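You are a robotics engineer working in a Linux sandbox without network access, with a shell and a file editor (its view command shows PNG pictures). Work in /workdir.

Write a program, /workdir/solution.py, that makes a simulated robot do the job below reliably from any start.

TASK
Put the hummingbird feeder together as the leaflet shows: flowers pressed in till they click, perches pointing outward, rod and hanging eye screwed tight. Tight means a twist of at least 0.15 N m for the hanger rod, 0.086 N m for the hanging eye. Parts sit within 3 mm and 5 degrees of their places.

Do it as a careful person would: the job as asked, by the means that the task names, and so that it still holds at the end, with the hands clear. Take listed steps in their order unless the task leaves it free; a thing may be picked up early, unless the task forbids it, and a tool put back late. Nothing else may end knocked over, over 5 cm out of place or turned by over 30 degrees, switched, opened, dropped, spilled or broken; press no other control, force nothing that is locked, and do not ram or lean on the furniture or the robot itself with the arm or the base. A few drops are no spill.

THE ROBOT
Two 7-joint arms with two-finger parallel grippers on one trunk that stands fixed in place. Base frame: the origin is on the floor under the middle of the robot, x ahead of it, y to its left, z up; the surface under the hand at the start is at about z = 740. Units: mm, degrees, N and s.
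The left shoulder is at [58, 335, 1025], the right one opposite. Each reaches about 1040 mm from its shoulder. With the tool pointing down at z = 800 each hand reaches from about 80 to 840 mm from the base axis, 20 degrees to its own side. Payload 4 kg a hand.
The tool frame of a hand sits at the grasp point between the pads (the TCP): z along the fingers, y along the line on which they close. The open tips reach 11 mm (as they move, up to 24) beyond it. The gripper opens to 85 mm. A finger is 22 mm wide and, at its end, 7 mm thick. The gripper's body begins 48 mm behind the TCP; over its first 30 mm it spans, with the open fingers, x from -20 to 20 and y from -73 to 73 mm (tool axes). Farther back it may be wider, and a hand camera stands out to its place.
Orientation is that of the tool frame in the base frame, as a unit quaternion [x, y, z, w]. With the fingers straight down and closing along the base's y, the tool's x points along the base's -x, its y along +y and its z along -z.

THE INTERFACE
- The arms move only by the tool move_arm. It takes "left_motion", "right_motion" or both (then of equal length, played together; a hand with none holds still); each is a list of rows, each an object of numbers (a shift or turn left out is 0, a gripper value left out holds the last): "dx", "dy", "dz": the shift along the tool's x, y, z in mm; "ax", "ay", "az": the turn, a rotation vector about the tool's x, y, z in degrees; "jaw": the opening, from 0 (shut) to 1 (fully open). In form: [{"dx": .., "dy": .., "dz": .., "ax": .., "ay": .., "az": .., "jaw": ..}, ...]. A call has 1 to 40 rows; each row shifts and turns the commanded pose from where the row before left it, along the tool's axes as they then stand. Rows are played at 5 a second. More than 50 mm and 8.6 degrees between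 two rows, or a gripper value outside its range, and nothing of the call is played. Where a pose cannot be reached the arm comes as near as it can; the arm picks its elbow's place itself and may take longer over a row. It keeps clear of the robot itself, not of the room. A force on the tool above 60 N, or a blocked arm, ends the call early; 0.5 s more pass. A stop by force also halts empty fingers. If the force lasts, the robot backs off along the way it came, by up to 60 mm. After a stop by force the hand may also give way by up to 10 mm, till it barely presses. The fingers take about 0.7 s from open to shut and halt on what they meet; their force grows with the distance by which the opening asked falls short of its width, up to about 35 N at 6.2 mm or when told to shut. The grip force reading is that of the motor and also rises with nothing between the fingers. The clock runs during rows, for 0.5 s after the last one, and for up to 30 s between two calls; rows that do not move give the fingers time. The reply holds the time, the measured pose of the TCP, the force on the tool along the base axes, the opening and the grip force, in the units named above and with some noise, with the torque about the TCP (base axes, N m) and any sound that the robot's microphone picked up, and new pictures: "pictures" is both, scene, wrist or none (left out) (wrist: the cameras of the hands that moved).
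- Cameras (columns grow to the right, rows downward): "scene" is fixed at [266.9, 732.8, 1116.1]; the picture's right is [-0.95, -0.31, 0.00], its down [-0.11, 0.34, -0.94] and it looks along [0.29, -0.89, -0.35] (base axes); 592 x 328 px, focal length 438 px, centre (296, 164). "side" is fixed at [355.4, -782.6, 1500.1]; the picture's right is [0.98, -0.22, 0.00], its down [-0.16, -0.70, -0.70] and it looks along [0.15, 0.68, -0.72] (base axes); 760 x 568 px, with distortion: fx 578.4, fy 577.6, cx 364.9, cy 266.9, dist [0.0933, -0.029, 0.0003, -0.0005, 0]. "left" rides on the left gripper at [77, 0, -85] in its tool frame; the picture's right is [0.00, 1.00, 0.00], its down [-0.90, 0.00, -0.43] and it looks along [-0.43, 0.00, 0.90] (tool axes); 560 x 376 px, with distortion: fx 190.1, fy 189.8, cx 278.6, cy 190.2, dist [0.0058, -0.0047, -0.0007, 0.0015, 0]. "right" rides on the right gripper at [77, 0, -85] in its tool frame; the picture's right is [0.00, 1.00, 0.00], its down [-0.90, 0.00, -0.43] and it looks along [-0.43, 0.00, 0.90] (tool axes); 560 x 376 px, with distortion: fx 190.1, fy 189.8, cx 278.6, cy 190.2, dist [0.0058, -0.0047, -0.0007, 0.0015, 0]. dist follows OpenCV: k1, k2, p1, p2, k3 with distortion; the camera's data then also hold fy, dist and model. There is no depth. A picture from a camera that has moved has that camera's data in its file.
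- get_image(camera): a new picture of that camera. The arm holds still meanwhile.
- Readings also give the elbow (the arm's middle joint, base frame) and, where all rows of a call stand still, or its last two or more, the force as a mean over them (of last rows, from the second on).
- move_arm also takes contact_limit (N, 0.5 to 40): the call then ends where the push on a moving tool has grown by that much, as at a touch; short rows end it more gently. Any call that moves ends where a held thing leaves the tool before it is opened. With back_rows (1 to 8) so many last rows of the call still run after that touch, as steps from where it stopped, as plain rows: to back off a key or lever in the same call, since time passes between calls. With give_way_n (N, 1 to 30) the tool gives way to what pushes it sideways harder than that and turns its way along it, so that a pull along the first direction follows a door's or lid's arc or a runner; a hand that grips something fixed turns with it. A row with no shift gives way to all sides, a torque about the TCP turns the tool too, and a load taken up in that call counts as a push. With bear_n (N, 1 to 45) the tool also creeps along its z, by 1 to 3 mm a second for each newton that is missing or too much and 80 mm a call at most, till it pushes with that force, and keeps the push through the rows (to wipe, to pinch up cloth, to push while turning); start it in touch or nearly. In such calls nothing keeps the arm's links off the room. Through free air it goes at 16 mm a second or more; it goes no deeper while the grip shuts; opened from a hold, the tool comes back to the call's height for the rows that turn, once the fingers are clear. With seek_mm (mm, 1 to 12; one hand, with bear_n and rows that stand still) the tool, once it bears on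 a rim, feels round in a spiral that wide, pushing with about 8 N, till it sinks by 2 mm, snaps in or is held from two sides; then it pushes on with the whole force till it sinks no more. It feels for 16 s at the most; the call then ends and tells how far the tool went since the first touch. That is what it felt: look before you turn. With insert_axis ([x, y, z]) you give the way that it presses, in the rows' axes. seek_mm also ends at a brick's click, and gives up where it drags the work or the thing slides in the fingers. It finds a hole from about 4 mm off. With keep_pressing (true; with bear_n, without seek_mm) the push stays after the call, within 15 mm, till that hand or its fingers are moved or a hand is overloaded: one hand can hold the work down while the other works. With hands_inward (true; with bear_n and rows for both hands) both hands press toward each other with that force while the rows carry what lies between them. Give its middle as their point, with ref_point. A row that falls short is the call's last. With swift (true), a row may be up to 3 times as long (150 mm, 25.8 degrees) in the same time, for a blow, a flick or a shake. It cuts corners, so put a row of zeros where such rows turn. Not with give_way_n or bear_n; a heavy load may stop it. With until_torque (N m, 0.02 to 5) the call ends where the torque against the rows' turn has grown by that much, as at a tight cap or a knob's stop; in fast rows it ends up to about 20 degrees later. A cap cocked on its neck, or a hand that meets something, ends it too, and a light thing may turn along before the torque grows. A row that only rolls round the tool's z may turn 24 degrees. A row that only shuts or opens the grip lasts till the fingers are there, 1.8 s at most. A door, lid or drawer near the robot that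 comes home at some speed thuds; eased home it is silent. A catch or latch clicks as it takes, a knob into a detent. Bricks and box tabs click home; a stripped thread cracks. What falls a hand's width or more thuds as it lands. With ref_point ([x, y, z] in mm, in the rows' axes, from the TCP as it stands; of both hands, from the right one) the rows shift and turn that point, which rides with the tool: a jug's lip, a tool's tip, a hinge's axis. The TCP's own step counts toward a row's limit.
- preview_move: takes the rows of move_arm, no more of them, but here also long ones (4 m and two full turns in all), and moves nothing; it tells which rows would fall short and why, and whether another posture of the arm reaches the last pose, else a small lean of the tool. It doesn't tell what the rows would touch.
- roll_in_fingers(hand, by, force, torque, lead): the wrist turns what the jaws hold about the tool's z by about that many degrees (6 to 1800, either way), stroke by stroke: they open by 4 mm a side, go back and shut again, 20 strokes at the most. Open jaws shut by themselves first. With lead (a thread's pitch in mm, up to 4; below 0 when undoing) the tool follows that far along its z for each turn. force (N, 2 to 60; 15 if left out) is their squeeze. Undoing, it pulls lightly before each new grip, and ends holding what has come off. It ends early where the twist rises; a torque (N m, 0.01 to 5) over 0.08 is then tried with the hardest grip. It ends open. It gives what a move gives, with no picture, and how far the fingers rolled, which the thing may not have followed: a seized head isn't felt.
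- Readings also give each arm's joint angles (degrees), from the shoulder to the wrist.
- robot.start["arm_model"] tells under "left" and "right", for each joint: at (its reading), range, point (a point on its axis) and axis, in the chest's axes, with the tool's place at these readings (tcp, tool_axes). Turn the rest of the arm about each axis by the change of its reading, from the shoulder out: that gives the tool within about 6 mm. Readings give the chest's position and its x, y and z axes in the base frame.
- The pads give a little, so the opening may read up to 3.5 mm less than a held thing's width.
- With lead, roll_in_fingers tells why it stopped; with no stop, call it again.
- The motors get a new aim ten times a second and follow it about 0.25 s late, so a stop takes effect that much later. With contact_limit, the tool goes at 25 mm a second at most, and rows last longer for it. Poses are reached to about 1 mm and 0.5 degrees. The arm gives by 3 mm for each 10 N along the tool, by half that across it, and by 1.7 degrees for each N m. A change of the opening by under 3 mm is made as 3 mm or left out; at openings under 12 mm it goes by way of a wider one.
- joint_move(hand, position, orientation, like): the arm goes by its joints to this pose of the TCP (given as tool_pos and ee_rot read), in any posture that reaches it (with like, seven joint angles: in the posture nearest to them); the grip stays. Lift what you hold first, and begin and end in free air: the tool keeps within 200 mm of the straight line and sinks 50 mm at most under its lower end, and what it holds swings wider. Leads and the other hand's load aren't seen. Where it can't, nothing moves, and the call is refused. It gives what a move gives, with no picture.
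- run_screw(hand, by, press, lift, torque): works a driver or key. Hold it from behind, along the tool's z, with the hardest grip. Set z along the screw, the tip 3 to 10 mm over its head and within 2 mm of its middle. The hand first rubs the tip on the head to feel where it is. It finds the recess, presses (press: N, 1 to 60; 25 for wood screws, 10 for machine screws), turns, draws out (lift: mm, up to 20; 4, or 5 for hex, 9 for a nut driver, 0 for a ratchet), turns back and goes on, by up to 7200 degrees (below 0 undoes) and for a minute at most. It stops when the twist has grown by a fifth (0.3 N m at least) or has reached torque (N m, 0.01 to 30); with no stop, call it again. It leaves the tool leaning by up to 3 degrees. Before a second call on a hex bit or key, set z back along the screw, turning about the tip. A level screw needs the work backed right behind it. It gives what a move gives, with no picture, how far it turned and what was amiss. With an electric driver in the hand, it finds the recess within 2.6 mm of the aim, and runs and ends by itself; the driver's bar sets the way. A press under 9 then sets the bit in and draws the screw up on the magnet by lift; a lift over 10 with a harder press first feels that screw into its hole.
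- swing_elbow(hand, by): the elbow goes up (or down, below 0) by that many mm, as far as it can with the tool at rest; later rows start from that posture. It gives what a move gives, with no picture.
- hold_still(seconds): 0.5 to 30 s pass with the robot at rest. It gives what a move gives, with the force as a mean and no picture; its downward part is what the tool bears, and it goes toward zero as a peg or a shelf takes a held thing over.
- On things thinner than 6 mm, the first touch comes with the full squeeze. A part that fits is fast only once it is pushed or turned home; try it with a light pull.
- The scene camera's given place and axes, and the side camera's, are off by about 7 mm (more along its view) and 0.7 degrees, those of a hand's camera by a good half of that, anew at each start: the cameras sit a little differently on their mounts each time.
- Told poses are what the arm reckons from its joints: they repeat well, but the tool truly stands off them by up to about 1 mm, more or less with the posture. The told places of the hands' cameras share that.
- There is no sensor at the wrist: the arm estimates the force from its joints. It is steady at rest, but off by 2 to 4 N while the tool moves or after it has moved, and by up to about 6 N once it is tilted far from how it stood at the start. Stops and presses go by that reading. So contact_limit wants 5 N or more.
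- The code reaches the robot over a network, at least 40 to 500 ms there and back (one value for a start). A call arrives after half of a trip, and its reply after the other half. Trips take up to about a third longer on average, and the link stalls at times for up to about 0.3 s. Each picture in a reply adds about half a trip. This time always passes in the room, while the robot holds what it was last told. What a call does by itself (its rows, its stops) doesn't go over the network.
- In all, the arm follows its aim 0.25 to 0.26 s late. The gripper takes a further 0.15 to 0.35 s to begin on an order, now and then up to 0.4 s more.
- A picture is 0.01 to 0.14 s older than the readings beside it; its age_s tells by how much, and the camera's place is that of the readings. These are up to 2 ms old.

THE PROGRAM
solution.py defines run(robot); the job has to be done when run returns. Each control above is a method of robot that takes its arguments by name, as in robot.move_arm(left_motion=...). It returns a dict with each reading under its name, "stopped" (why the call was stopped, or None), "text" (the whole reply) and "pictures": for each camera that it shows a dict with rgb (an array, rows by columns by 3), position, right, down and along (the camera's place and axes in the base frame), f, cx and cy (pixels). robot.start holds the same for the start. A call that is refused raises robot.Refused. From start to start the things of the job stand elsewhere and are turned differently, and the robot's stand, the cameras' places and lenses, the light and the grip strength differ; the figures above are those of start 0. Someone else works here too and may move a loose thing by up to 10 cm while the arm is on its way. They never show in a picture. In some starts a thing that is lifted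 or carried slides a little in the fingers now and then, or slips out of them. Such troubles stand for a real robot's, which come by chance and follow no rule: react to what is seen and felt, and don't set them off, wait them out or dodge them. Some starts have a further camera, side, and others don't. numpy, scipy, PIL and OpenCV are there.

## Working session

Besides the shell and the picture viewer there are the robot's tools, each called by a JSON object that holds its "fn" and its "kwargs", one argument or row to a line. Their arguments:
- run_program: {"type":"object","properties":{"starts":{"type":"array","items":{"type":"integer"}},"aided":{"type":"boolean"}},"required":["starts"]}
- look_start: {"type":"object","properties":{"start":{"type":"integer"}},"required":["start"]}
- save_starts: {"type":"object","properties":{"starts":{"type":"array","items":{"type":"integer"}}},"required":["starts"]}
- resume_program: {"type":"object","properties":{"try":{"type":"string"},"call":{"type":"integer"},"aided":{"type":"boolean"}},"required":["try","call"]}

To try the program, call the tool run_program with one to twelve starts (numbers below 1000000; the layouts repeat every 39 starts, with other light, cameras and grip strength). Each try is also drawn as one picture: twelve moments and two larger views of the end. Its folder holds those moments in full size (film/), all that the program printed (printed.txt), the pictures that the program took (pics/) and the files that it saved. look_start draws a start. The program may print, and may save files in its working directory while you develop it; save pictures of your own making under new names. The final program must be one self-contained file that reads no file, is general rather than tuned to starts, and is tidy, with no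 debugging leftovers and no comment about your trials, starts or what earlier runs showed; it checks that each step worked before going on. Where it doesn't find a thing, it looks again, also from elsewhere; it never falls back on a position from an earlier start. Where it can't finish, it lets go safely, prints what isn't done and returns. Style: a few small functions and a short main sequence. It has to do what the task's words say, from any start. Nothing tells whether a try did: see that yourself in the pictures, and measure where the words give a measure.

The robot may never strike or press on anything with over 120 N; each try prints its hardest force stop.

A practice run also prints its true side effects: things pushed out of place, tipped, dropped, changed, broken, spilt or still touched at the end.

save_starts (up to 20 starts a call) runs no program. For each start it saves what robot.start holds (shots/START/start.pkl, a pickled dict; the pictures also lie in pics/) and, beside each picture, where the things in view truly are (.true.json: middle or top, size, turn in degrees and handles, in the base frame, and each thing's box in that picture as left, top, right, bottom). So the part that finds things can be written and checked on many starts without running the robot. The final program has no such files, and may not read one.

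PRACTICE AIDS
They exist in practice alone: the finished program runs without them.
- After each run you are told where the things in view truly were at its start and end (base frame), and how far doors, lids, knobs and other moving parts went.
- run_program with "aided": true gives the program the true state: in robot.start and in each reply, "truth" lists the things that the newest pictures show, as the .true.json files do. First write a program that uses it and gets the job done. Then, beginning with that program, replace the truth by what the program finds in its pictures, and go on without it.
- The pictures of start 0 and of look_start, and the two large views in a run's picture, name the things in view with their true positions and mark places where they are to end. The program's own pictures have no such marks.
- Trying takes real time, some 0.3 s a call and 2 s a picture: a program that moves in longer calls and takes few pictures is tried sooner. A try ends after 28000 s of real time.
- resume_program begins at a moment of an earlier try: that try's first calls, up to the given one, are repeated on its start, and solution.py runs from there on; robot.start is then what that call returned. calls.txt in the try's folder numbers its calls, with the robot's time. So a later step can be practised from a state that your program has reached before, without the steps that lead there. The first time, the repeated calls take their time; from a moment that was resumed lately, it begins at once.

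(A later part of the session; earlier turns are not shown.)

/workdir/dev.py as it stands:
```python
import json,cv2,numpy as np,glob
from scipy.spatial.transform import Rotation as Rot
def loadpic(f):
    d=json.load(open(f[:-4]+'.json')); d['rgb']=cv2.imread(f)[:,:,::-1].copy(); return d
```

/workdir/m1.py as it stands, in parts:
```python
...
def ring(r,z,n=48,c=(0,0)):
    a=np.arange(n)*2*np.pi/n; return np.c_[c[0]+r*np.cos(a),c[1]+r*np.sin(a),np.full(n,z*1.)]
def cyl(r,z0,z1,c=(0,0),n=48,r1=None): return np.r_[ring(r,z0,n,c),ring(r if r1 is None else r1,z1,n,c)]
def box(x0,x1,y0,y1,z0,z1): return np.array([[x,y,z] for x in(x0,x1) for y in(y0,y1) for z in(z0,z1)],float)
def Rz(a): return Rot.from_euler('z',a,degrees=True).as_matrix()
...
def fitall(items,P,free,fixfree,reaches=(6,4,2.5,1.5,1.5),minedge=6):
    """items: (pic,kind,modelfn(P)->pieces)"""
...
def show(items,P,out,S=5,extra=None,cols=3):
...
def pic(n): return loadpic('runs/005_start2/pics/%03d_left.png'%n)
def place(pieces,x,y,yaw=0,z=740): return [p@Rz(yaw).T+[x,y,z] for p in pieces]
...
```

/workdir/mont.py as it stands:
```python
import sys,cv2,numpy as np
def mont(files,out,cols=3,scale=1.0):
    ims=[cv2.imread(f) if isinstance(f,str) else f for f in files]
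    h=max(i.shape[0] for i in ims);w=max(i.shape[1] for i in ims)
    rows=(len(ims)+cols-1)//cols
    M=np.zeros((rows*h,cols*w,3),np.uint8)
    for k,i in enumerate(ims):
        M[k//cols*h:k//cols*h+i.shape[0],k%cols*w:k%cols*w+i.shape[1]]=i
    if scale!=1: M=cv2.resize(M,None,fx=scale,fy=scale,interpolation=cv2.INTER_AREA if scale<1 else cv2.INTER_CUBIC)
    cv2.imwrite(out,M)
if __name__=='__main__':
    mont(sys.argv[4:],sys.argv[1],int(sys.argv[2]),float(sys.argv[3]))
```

View /workdir/v/a.png

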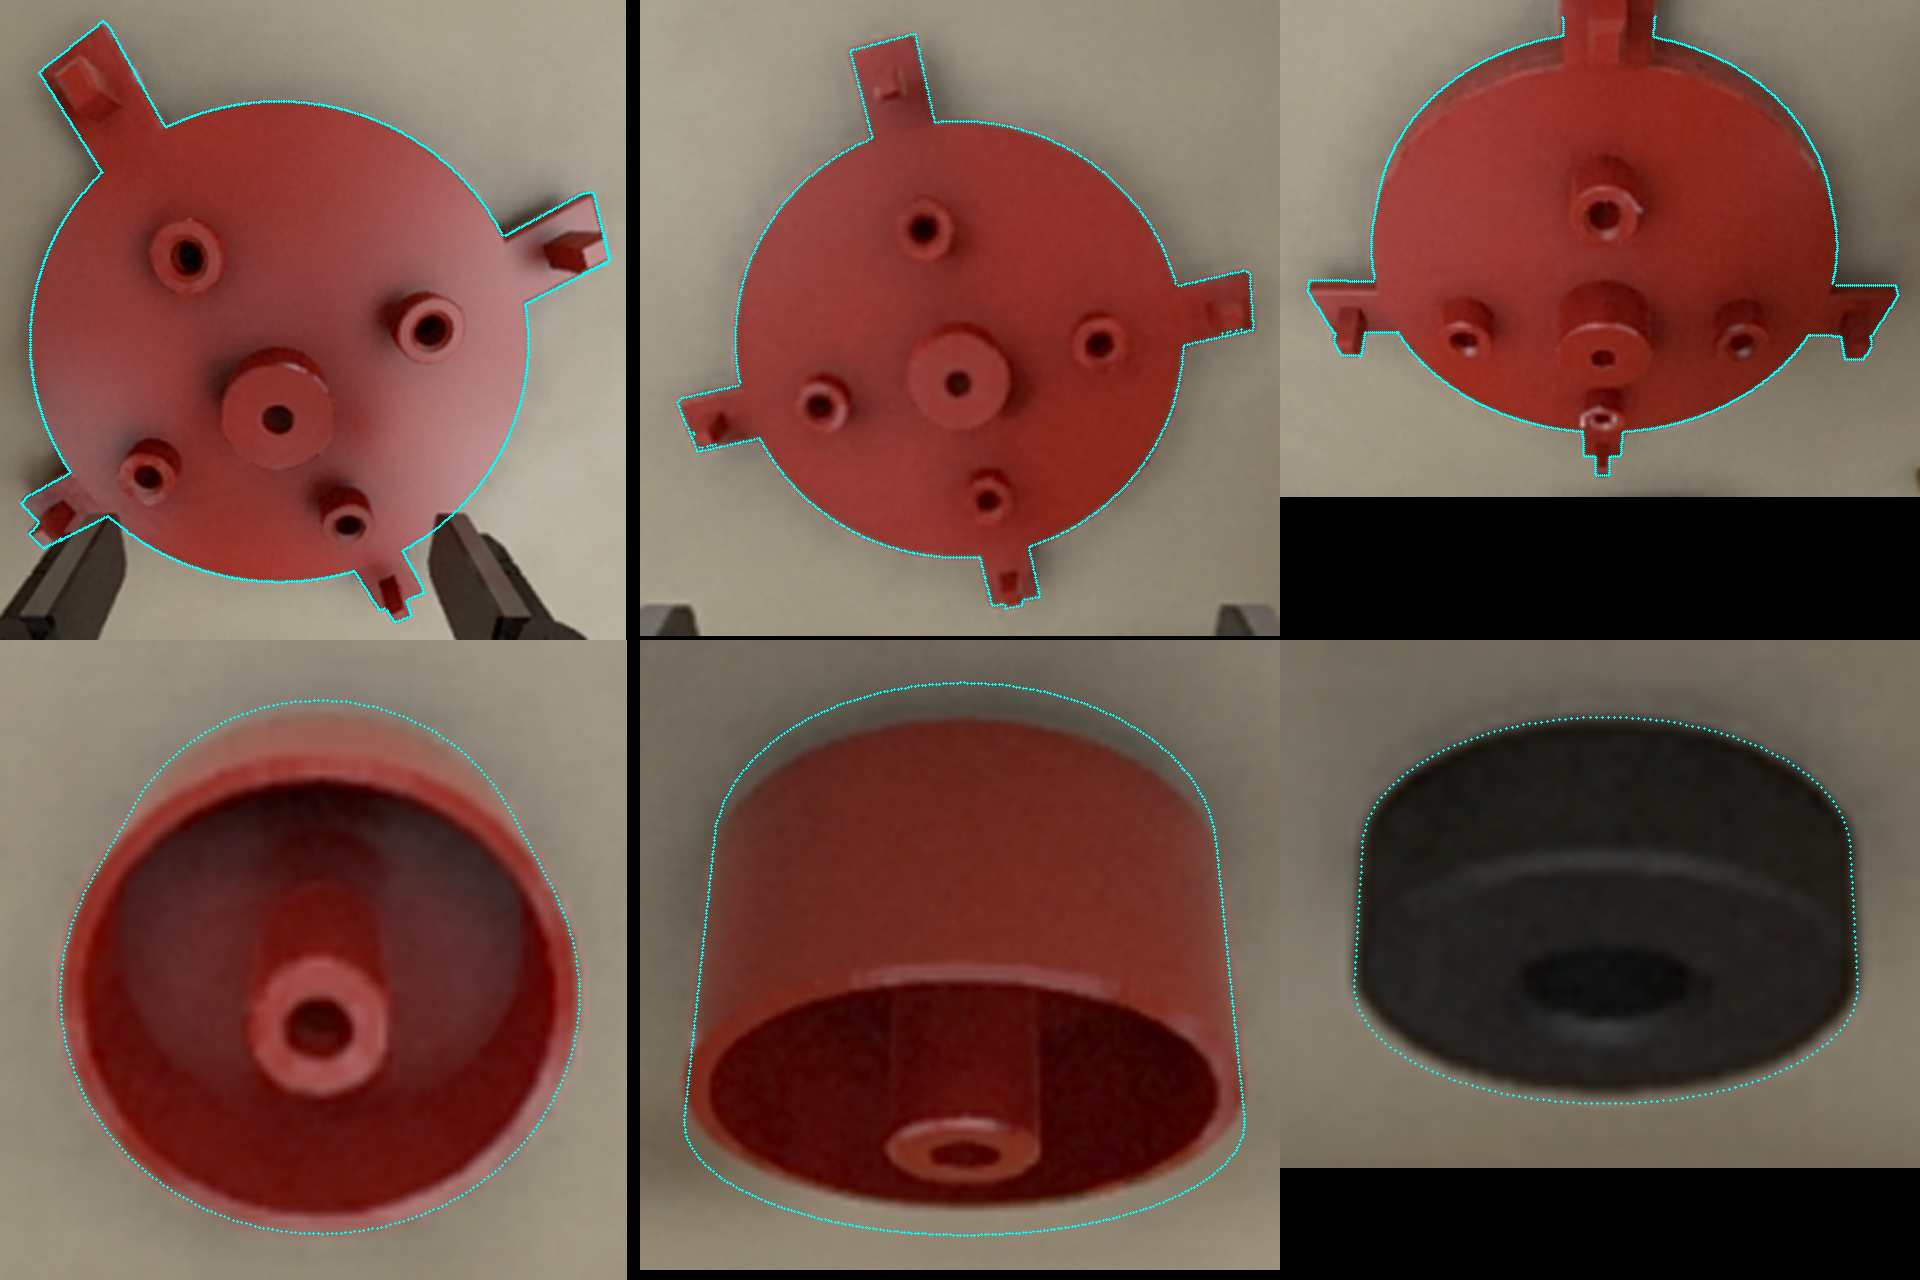

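```bash
cd /workdir; cat > m2.py <<'E'
from m1 import *
P=json.load(open('P.json'))
def lathe(prof,c=(0,0),n=48): return np.concatenate([ring(r,z,n,c) for r,z in prof])
def moat(P): return place([lathe([(P['mr']-P['mb'],0),(P['mr'],P['mb']),(P['mr'],P['mh']-.7),(P['mr']-.7,P['mh'])])],P['mx'],P['my'])
def mhole(P): return place([ring(P['mhr'],P['mhz'])],P['mx'],P['my'])
def washer(P): return place([lathe([(P['wr']-P['wb'],0),(P['wr'],P['wb']),(P['wr'],8-P['wb']),(P['wr']-P['wb'],8)])],P['wx'],P['wy'])
def whole(P): return place([ring(P['whr'],8)],P['wx'],P['wy'])
def holes(P): return place([ring(P['chr'],P['chz'])]+[ring(P['shr'],P['sz'],c=(P['sr'],0))@Rz(90*k).T for k in range(4)],P['x'],P['y'],P['yaw'])
P.update(mb=2,mh=30,wb=.7,chr=4,chz=29,shr=4,sz=21,sr=45,mhr=3.5,mhz=30,whr=4.5)
items=[(pic(n),'red',cover) for n in(4,7,10,12,16,19)]+[(pic(n),'red',moat) for n in(31,35)]+[(pic(n),'dark',washer) for n in(23,27)]
P=fitall(items,P,['x','y','yaw','R','zt','zb','tr','tw','t0','t1','pr','pw','pz','mr','mx','my','wr','wx','wy','mb','mh','wb'],True,(3,2,1.5,1.5))
it2=[(pic(n),'dark',holes) for n in(4,7,10,12,16,19)]+[(pic(n),'dark',mhole) for n in(31,35)]
P=fitall(it2,P,['chr','chz','shr','sz','sr','mhr','mhz'],False,(6,4,3,2,1.5,1.5),2)
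json.dump(P,open('P2.json','w'))
ex=lambda P:np.concatenate(place([ring(15,29),ring(15,P['zt'])]+[ring(r,z,24,c=(P['sr'],0))@Rz(90*k).T for k in range(4) for r,z in((8,P['zt']),(8,21))],P['x'],P['y'],P['yaw']))
show([it2[0],it2[1],it2[5],items[6],items[7],items[9]],P,'v/a.png',extra=ex)
E
time python3 m2.py
```

```text
{'x': 489.49, 'y': 251.88, 'yaw': 29.23, 'R': 75.27, 'zt': 10.67, 'zb': 0.6, 'tr': 97.86, 'tw': 9.49, 't0': 6.17, 't1': 10.74, 'pr': 86.41, 'pw': 3.26, 'pz': 25.97, 'mr': 26.87, 'mx': 565.53, 'my': 514.73, 'wr': 12.81, 'wx': 496.85, 'wy': 419.9, 'mb': 2.77, 'mh': 26.21, 'wb': 0.53, 'c0': 0.71, 'c1': -0.07, 'c2': -6.55, 'c3': -0.23, 'c4': 0.36, 'c5': 0.23} [(565, 0.13), (557, 0.15), (333, 0.11), (331, 0.11), (340, 0.13), (396, 0.13), (166, 0.09), (232, 0.12), (82, 0.25), (113, 0.14)]
{'chr': 4.29, 'chz': 28.77, 'shr': 4.32, 'sz': 21.18, 'sr': 46.82, 'mhr': 3.43, 'mhz': 29.6} [(108, 0.32), (108, 0.2), (69, 0.24), (69, 0.27), (70, 0.2), (82, 0.37), (21, 0.37), (21, 0.11)]Traceback (most recent call last):
  File "/workdir/m2.py", line 16, in <module>
    show([it2[0],it2[1],it2[5],items[6],items[7],items[9]],P,'v/a.png',extra=ex)
    ~~~~^^^^^^^^^^^^^^^^^^^^^^^^^^^^^^^^^^^^^^^^^^^^^^^^^^^^^^^^^^^^^^^^^^^^^^^^
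  File "/workdir/m1.py", line 70, in show
    for u in proj(d,fix,extra(P)): cv2.circle(im,tuple(np.round((u-[x0,y0]+.5)*s-.5).astype(int)),1,(0,255,0),-1)
                                   ~~~~~~~~~~^^^^^^^^^^^^^^^^^^^^^^^^^^^^^^^^^^^^^^^^^^^^^^^^^^^^^^^^^^^^^^^^^^^^
cv2.error: OpenCV(4.12.0) :-1: error: (-5:Bad argument) in function 'circle'
> Overload resolution failed:
>  - Can't parse 'center'. Sequence item with index 0 has a wrong type
>  - Can't parse 'center'. Sequence item with index 0 has a wrong type


real	0m5.826s
user	0m7.630s
sys	0m0.390s
```

View /workdir/v/a.png

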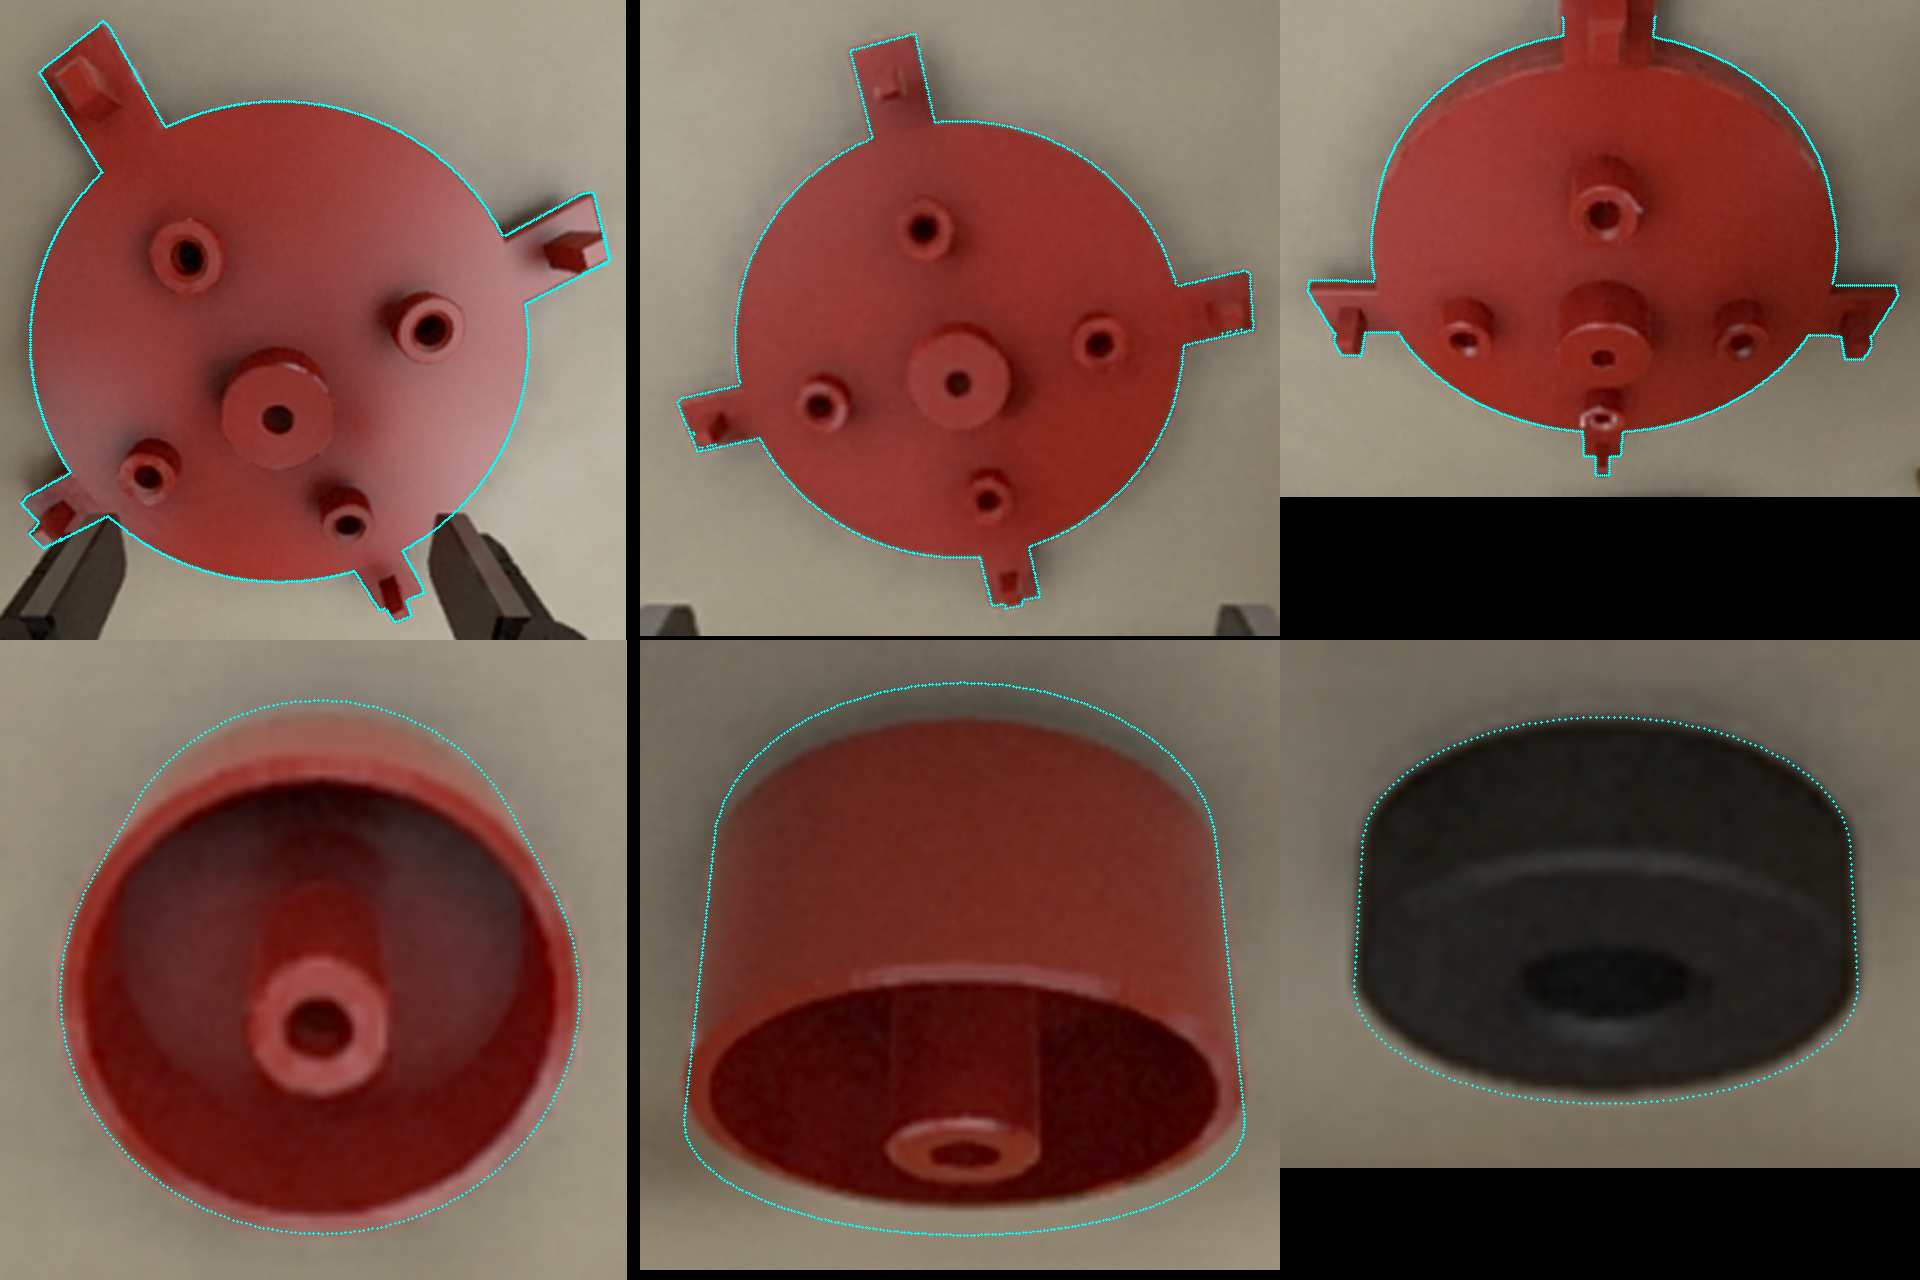

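```bash
cd /workdir; sed -i 's/for u in proj(d,fix,extra(P)): cv2/for u in proj(d,fix,extra(P)).clip(-1e4,1e4): cv2/' m1.py; cat > m3.py <<'E'
from m1 import *
P=json.load(open('P2.json'))
def lathe(prof,c=(0,0),n=48): return np.concatenate([ring(r,z,n,c) for r,z in prof])
def holes(P): return place([ring(P['chr'],P['chz'])]+[ring(P['shr'],P['sz'],c=(P['sr'],0))@Rz(90*k).T for k in range(4)],P['x'],P['y'],P['yaw'])
Ry=lambda a:Rot.from_euler('y',a,degrees=True).as_matrix()
Rx=lambda a:Rot.from_euler('x',a,degrees=True).as_matrix()
def perch(P):
    b=P['pb']; r=P['br']; L=P['bl']
    bar=lathe([(r*.5,-L),(r,-L+r*.8),(r,L-r*.8),(r*.5,L)],n=12)@Rx(90).T+[P['bx'],0,P['bz']]
    return place([box(-b,b,-b,b,0,P['ph']),box(0,P['bx'],-P['aw'],P['aw'],P['a0'],P['a1']),bar],P['px'],P['py'],P['pyaw'])
def phole(P): return place([box(-P['phw'],P['phw'],-P['phw'],P['phw'],P['ph'],P['ph']+.001)],P['px'],P['py'],P['pyaw'])
def flower(P): return place([cyl(P['fs'],0,12),cyl(P['fr0'],P['fz0'],P['fz1'],r1=P['fr'])],P['fx'],P['fy'])
def rod(P): return place([lathe([(P['nr']-1,0),(P['nr'],1),(P['nr'],P['nh']-1),(P['nr']-1,P['nh'])]),cyl(P['sr1'],10,P['k0']),cyl(P['kr'],P['k0'],P['k1']),cyl(P['sr2'],P['k1'],P['rh'])],P['rx'],P['ry'])
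def eye(P):
    L=[lathe([(P['er']-1,0),(P['er'],1),(P['er'],P['eh']-.5),(P['er']-.5,P['eh'])]),cyl(P['en'],P['eh'],P['eh2'],r1=P['en2'])]
    c=ring(P['et'],0,8,(P['eR'],0))[:,[0,2,1]]
    for k in range(24): L.append(np.r_[c@Rz(15*k).T,c@Rz(15*k+15).T]@Rx(90).T+[0,0,P['ez']])
    return place([p@Rx(90).T+[0,0,12] for p in L],P['ex'],P['ey'],P['eyaw'])
def bowl(P): return place([lathe([(P['b0'],0),(P['b1'],P['bh']*.3),(P['b2'],P['bh']*.65),(P['bR'],P['bh']-1),(P['bR'],P['bh'])],n=96),cyl(7,0,P['bp']),cyl(3.5,30,P['bs0'])],P['bxx'],P['by'])
def stud(P): return place([cyl(P['str'],P['bs0'],P['bs1'])],P['bxx'],P['by'])
P.update(pb=7.5,br=2.5,bl=21,bx=38,bz=3,ph=16,aw=2.5,a0=1,a1=5,px=496+16.5*.97,py=4-16.5*.24,pyaw=166,phw=3.6)
ip=[(pic(n),'green',perch) for n in(60,70)]
P=fitall(ip,P,['px','py','pyaw'],False,(5,4,3))
P=fitall(ip,P,['px','py','pyaw','pb','br','bl','bx','bz','ph','aw'],False,(5,4,3,2,1.5))
P=fitall([(pic(n),'dark',phole) for n in(60,70)],P,['phw'],False,(2,1.5),2)
P.update(fs=4,fr0=12.5,fr=12.5,fz0=11,fz1=20,fx=464,fy=-96)
ifl=[(pic(n),'yellow',flower) for n in(74,79)]
P=fitall(ifl,P,['fx','fy','fs','fr0','fr','fz0','fz1'],False,(5,4,3,2,1.5))
P.update(nr=13,nh=14,sr1=3.5,k0=88,k1=91,kr=9,sr2=3,rh=129,rx=720,ry=235)
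ir=[(pic(n),'yellow',rod) for n in(40,43,19)]
P=fitall(ir,P,['rx','ry'],False,(5,4,3))
P=fitall(ir,P,['rx','ry','nr','nh','sr1','k0','k1','kr','sr2'],False,(5,4,3,2,1.5))
P.update(er=12,eh=13,en=8,en2=6,eh2=17,et=2,eR=12.5,ez=28,eyaw=-164,ex=564+21*.276,ey=-69-21*.96)
ie=[(pic(n),'yellow',eye) for n in(83,89,93)]
P=fitall(ie,P,['ex','ey','eyaw'],False,(6,5,4,3))
P=fitall(ie,P,['ex','ey','eyaw','er','eh','en','en2','eh2','et','eR','ez'],False,(5,4,3,2,1.5))
P.update(b0=55,b1=64,b2=68,bR=70,bh=32,bp=40,bs0=62,bs1=76,str=3,bxx=633,by=68)
ib=[(pic(n),'white',bowl) for n in(49,51,56)]+[(pic(n),'yellow',stud) for n in(49,51,56)]
P=fitall(ib,P,['bxx','by','b0','b1','b2','bR','bh','bs0','bs1','str'],False,(5,4,3,2,1.5),2)
json.dump(P,open('P3.json','w'))
show(ip+ifl+ie[:2],P,'v/a.png')
ex=lambda P:np.concatenate(place([ring(15,29),ring(15,P['zt'])]+[ring(r,z,24,c=(P['sr'],0))@Rz(90*k).T for k in range(4) for r,z in((8,P['zt']),(8,21))],P['x'],P['y'],P['yaw']))
show(ir[:2]+[ib[0],ib[2],(pic(4),'dark',holes),(pic(19),'dark',holes)],P,'v/b.png',extra=ex)
E
time python3 m3.py
```

```text
{'px': 512.24, 'py': -0.45, 'pyaw': 165.65} [(190, 0.48), (250, 0.42)]
{'px': 512.11, 'py': -0.53, 'pyaw': 165.66, 'pb': 7.94, 'br': 2.62, 'bl': 20.61, 'bx': 37.47, 'bz': 2.59, 'ph': 15.9, 'aw': 2.75} [(188, 0.1), (248, 0.15)]
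{'phw': 3.77} [(27, 0.1), (26, 0.18)]
{'fx': 463.83, 'fy': -96.09, 'fs': 2.67, 'fr0': 11.71, 'fr': 12.95, 'fz0': 10.36, 'fz1': 18.9} [(80, 0.69), (112, 0.39)]
{'rx': 721.05, 'ry': 235.02} [(123, 0.14), (254, 0.54), (86, 0.29)]
{'rx': 720.83, 'ry': 235.29, 'nr': 12.23, 'nh': 15.14, 'sr1': 3.61, 'k0': 86.93, 'k1': 89.88, 'kr': 8.62, 'sr2': 2.61} [(120, 0.13), (250, 0.13), (86, 0.15)]
{'ex': 571.06, 'ey': -91.17, 'eyaw': -162.58} [(205, 0.96), (288, 0.95), (253, 1.65)]
{'ex': 569.66, 'ey': -90.18, 'eyaw': -165.06, 'er': 11.35, 'eh': 13.15, 'en': 5.69, 'en2': 11.38, 'eh2': 12.72, 'et': 2.07, 'eR': 11.7, 'ez': 27.36} [(186, 0.32), (295, 0.25), (267, 0.65)]
{'bxx': 634.53, 'by': 68.43, 'b0': 50.46, 'b1': 66.06, 'b2': 69.45, 'bR': 69.4, 'bh': 36.97, 'bs0': 64.24, 'bs1': 75.38, 'str': 2.54} [(327, 0.22), (336, 0.25), (195, 0.49), (23, 0.3), (23, 0.46), (0, nan)]
numpy/_core/fromnumeric.py:3860: RuntimeWarning: Mean of empty slice.
  return _methods._mean(a, axis=axis, dtype=dtype,
numpy/_core/_methods.py:144: RuntimeWarning: invalid value encountered in scalar divide
  ret = ret.dtype.type(ret / rcount)

real	0m8.553s
user	0m8.965s
sys	0m0.540s
```

View /workdir/v/a.png

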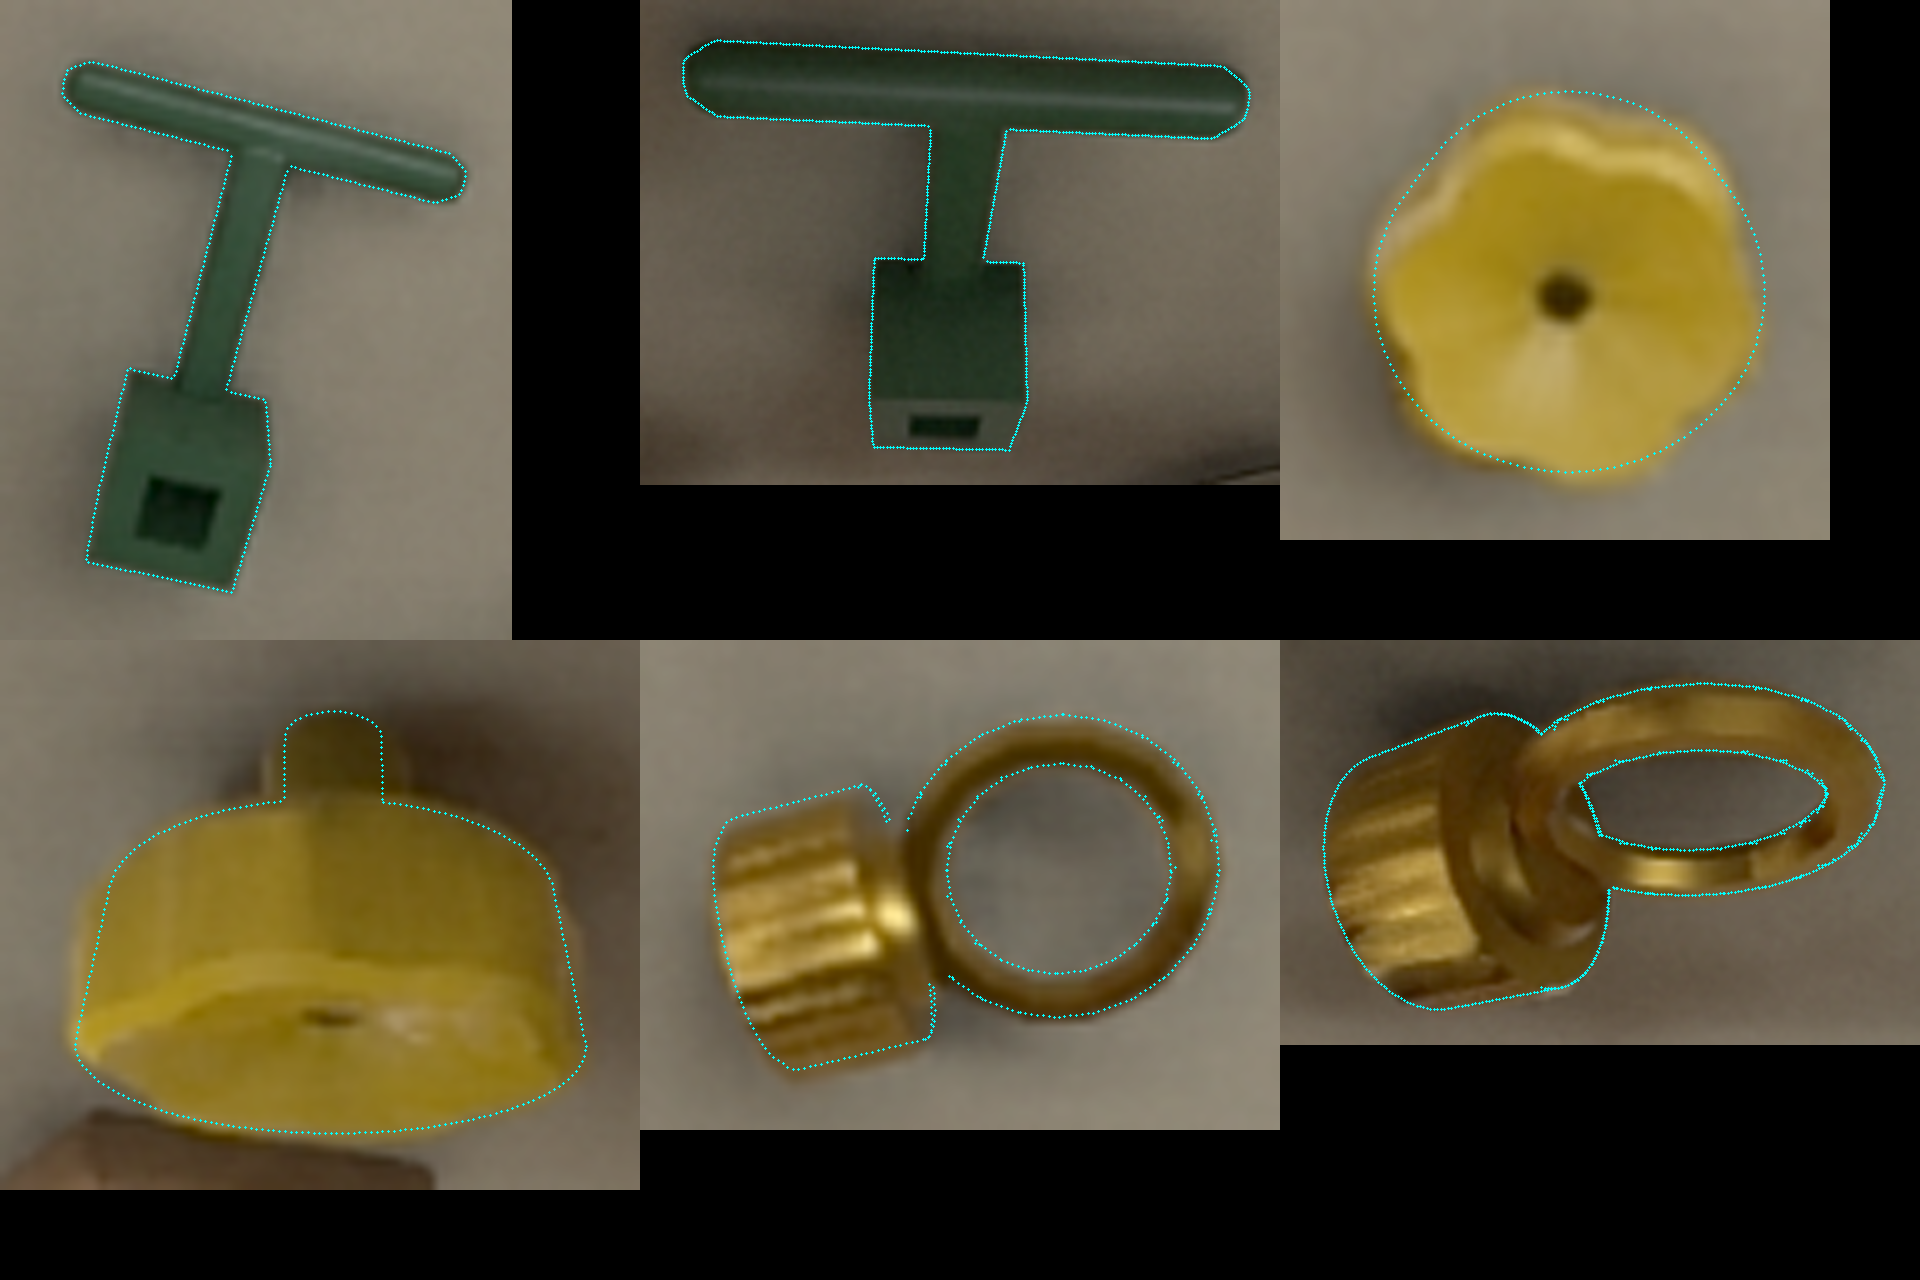

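View /workdir/v/b.png

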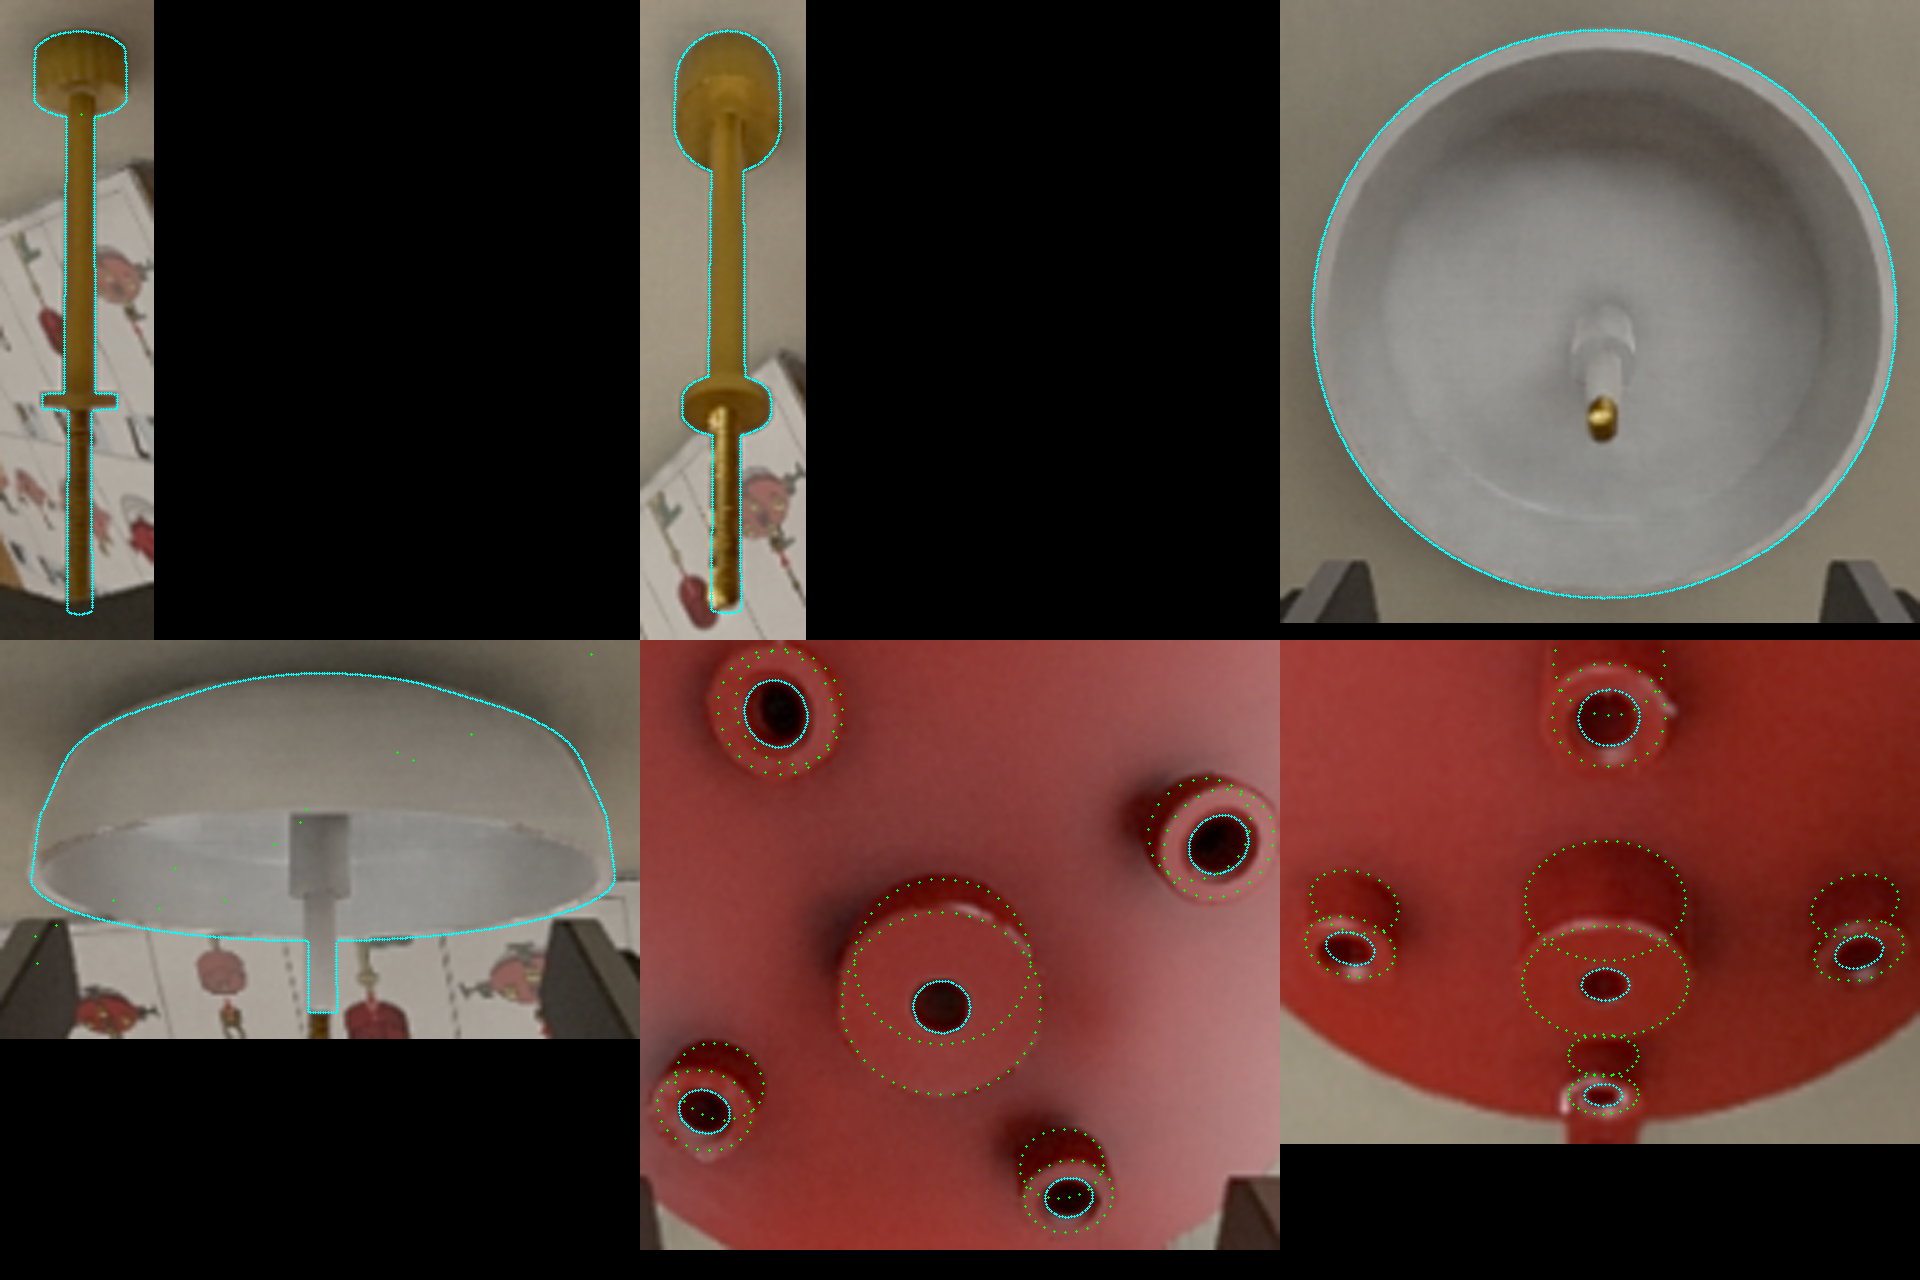

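```bash
cd /workdir; cat > t4.py <<'E'
import pickle,json,numpy as np,cv2
from mont import mont
def hsv(rgb):
    im=cv2.GaussianBlur(rgb.astype('f4'),(0,0),.7); top=im[:215].reshape(-1,3); mx=top.max(1); s=1-top.min(1)/(mx+1)
    w=np.median(top[(s<.36)&(mx>70)],0); n=im/w
    return cv2.cvtColor(n.astype('f4'),cv2.COLOR_RGB2HSV),n
by={}; ims=[]
for s in range(39):
    d=pickle.load(open(f'shots/{s}/start.pkl','rb'))
    for c in('left','right'):
        H,n=hsv(d['pictures'][c]['rgb'])
        for t in json.load(open(f'shots/{s}/pics/000_{c}.true.json'))['things']:
            l,tp,r,b=t['box']
            if b>215 or l<0 or tp<0 or r>559: continue
            h=H[tp:b+1,l:r+1].reshape(-1,3); nm=t['name']
            if 'bowl' in nm: h=H[tp+(b-tp)//4:b-(b-tp)//4,l+(r-l)//4:r-(r-l)//4].reshape(-1,3)
            elif 'washer' in nm: h=h[np.argsort(h[:,2])[:len(h)//3]]
            elif 'cover' in nm: h=H[tp+(b-tp)//3:b-(b-tp)//3,l+(r-l)//3:r-(r-l)//3].reshape(-1,3)
            else: h=h[np.argsort(-h[:,1])[:max(4,len(h)//(8 if 'rod' in nm else 4))]]
            hh=(h[:,0]+60)%360-60
            by.setdefault(nm,[]).append([np.median(hh),np.median(h[:,1]),np.median(h[:,2])])
        if c=='right' and s in(1,3,9,15,18,19,24,29,38): 
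            V=H.copy(); V[...,0]=(V[...,0]*1)%360; V[...,1]=np.clip(V[...,1]*3,0,1); V[...,2]=np.clip(V[...,2]*.7,0,1)
            ims.append((cv2.cvtColor(V,cv2.COLOR_HSV2BGR)*255).astype('u1')[:260])
np.set_printoptions(precision=2,suppress=True)
for n,L in by.items(): print(n,len(L),*np.percentile(L,[0,3,50,97,100],axis=0).T)
mont(ims,'v/a.png',3,1.1)
E
python3 t4.py
```

```text
Traceback (most recent call last):
  File "/workdir/t4.py", line 13, in <module>
    l,tp,r,b=t['box']
             ~^^^^^^^
KeyError: 'box'
```

View /workdir/v/a.png

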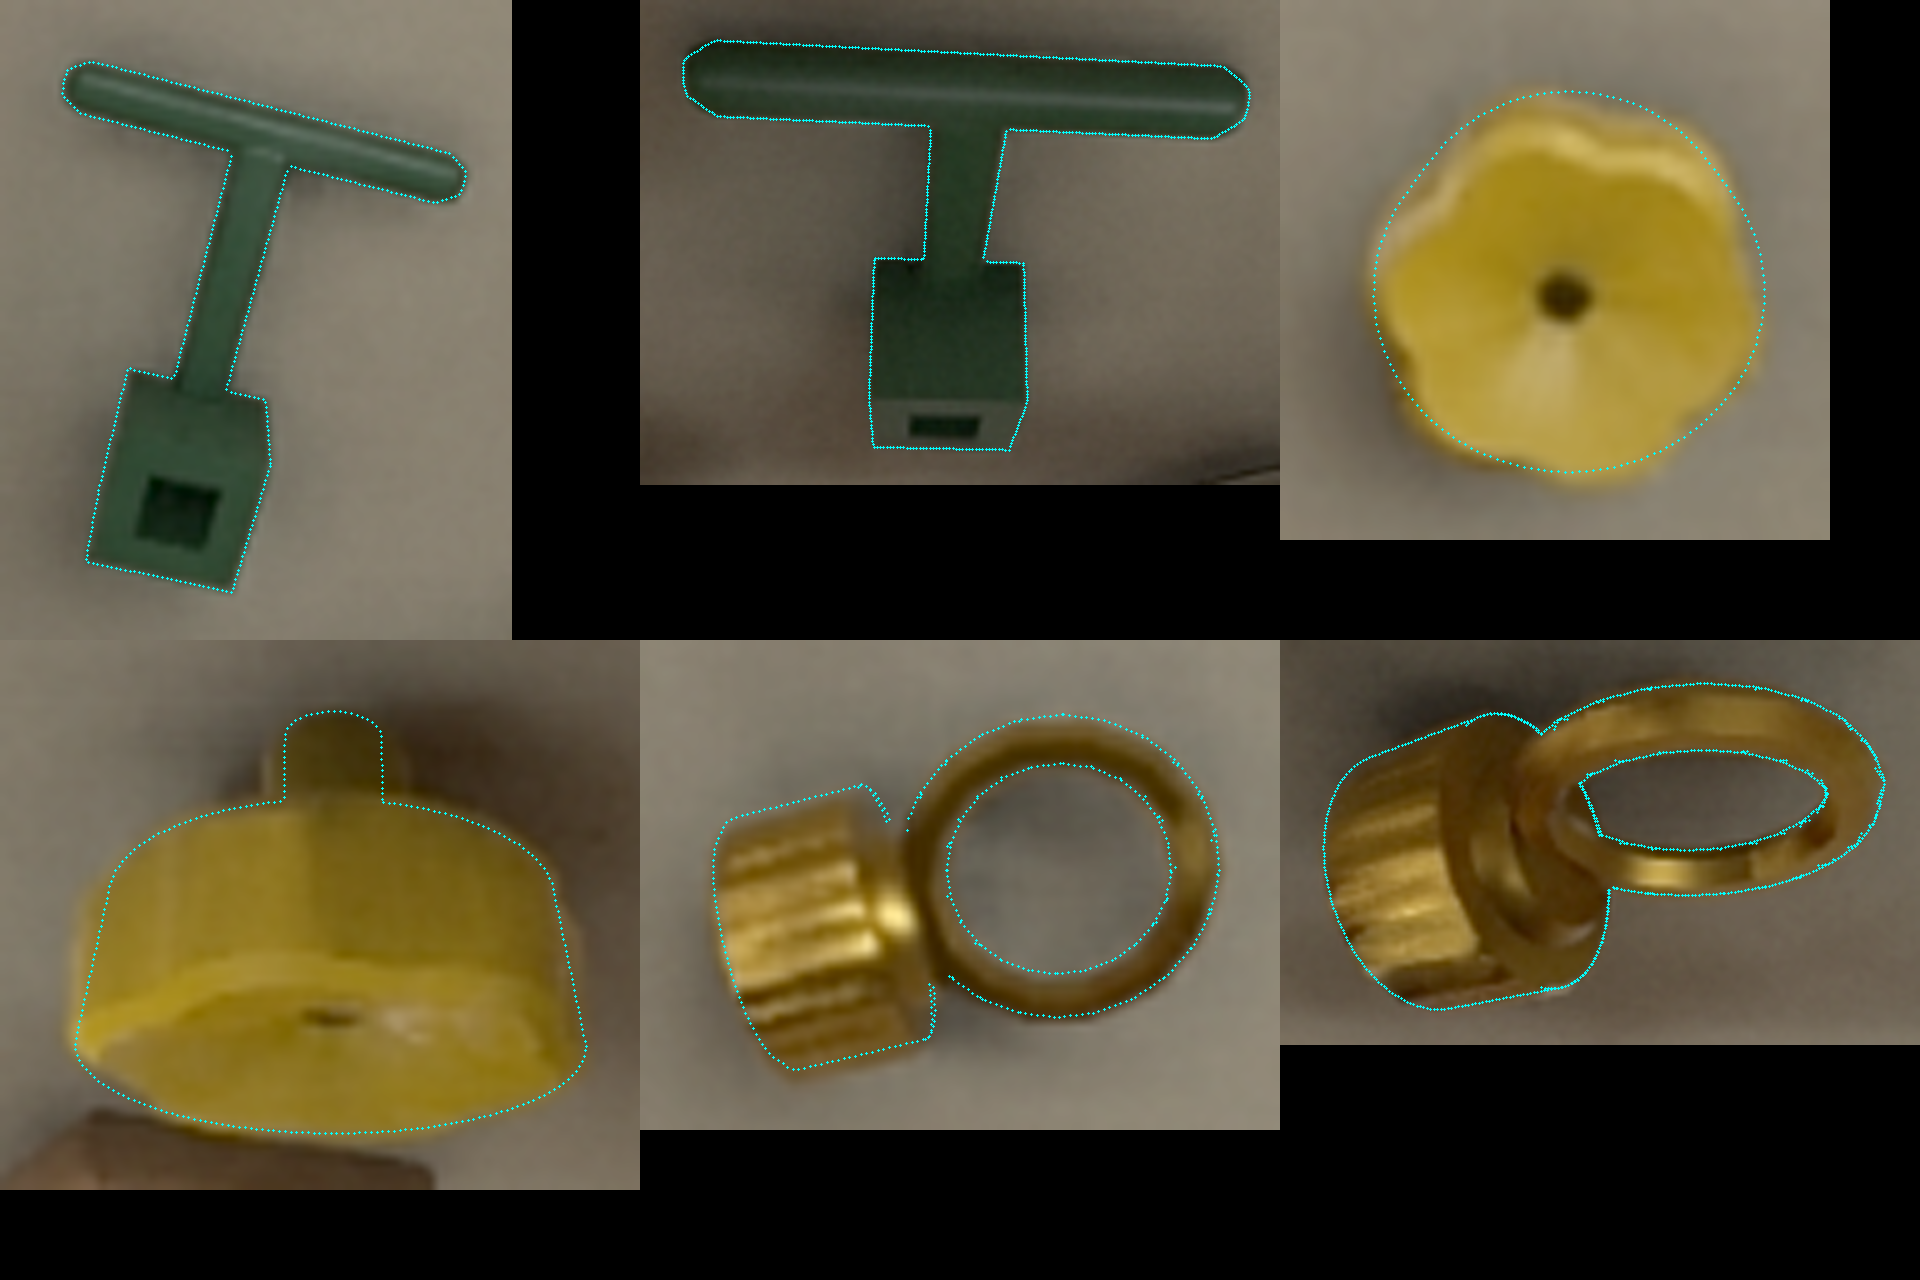

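```bash
cd /workdir; sed -i "s/l,tp,r,b=t\['box'\]/l,tp,r,b=t.get('box',[0,0,0,999])/" t4.py; python3 t4.py
```

```text
feeder cover 25 [-4.01 -2.96 -0.06  2.14  2.44] [0.64 0.65 0.73 0.83 0.83] [0.7  0.72 0.85 1.01 1.02]
green perch 127 [ 93.09 105.06 139.84 165.72 175.25] [0.11 0.13 0.22 0.32 0.36] [0.21 0.28 0.43 0.6  0.62]
sealing washer 47 [  5.13  25.73 228.38 244.31 250.95] [0.04 0.05 0.1  0.16 0.27] [0.12 0.18 0.23 0.34 0.4 ]
ant moat 28 [-0.28 -0.09  0.92  2.05  2.13] [0.66 0.75 0.91 0.97 0.98] [0.24 0.26 0.35 0.47 0.49]
hanging eye 32 [35.95 37.15 39.92 43.01 44.37] [0.39 0.49 0.65 0.84 0.85] [0.37 0.44 0.6  0.76 0.83]
feeder flower 143 [42.17 44.78 48.16 49.46 50.02] [0.61 0.69 0.76 0.84 0.9 ] [0.51 0.7  1.02 1.19 1.33]
nectar bowl 26 [218.91 220.16 222.78 223.9  224.1 ] [0.15 0.15 0.18 0.2  0.21] [1.06 1.07 1.24 1.44 1.44]
hanger rod 2 [41.32 41.34 41.66 41.98 42.  ] [0.67 0.67 0.68 0.69 0.69] [0.75 0.75 0.76 0.76 0.76]
```

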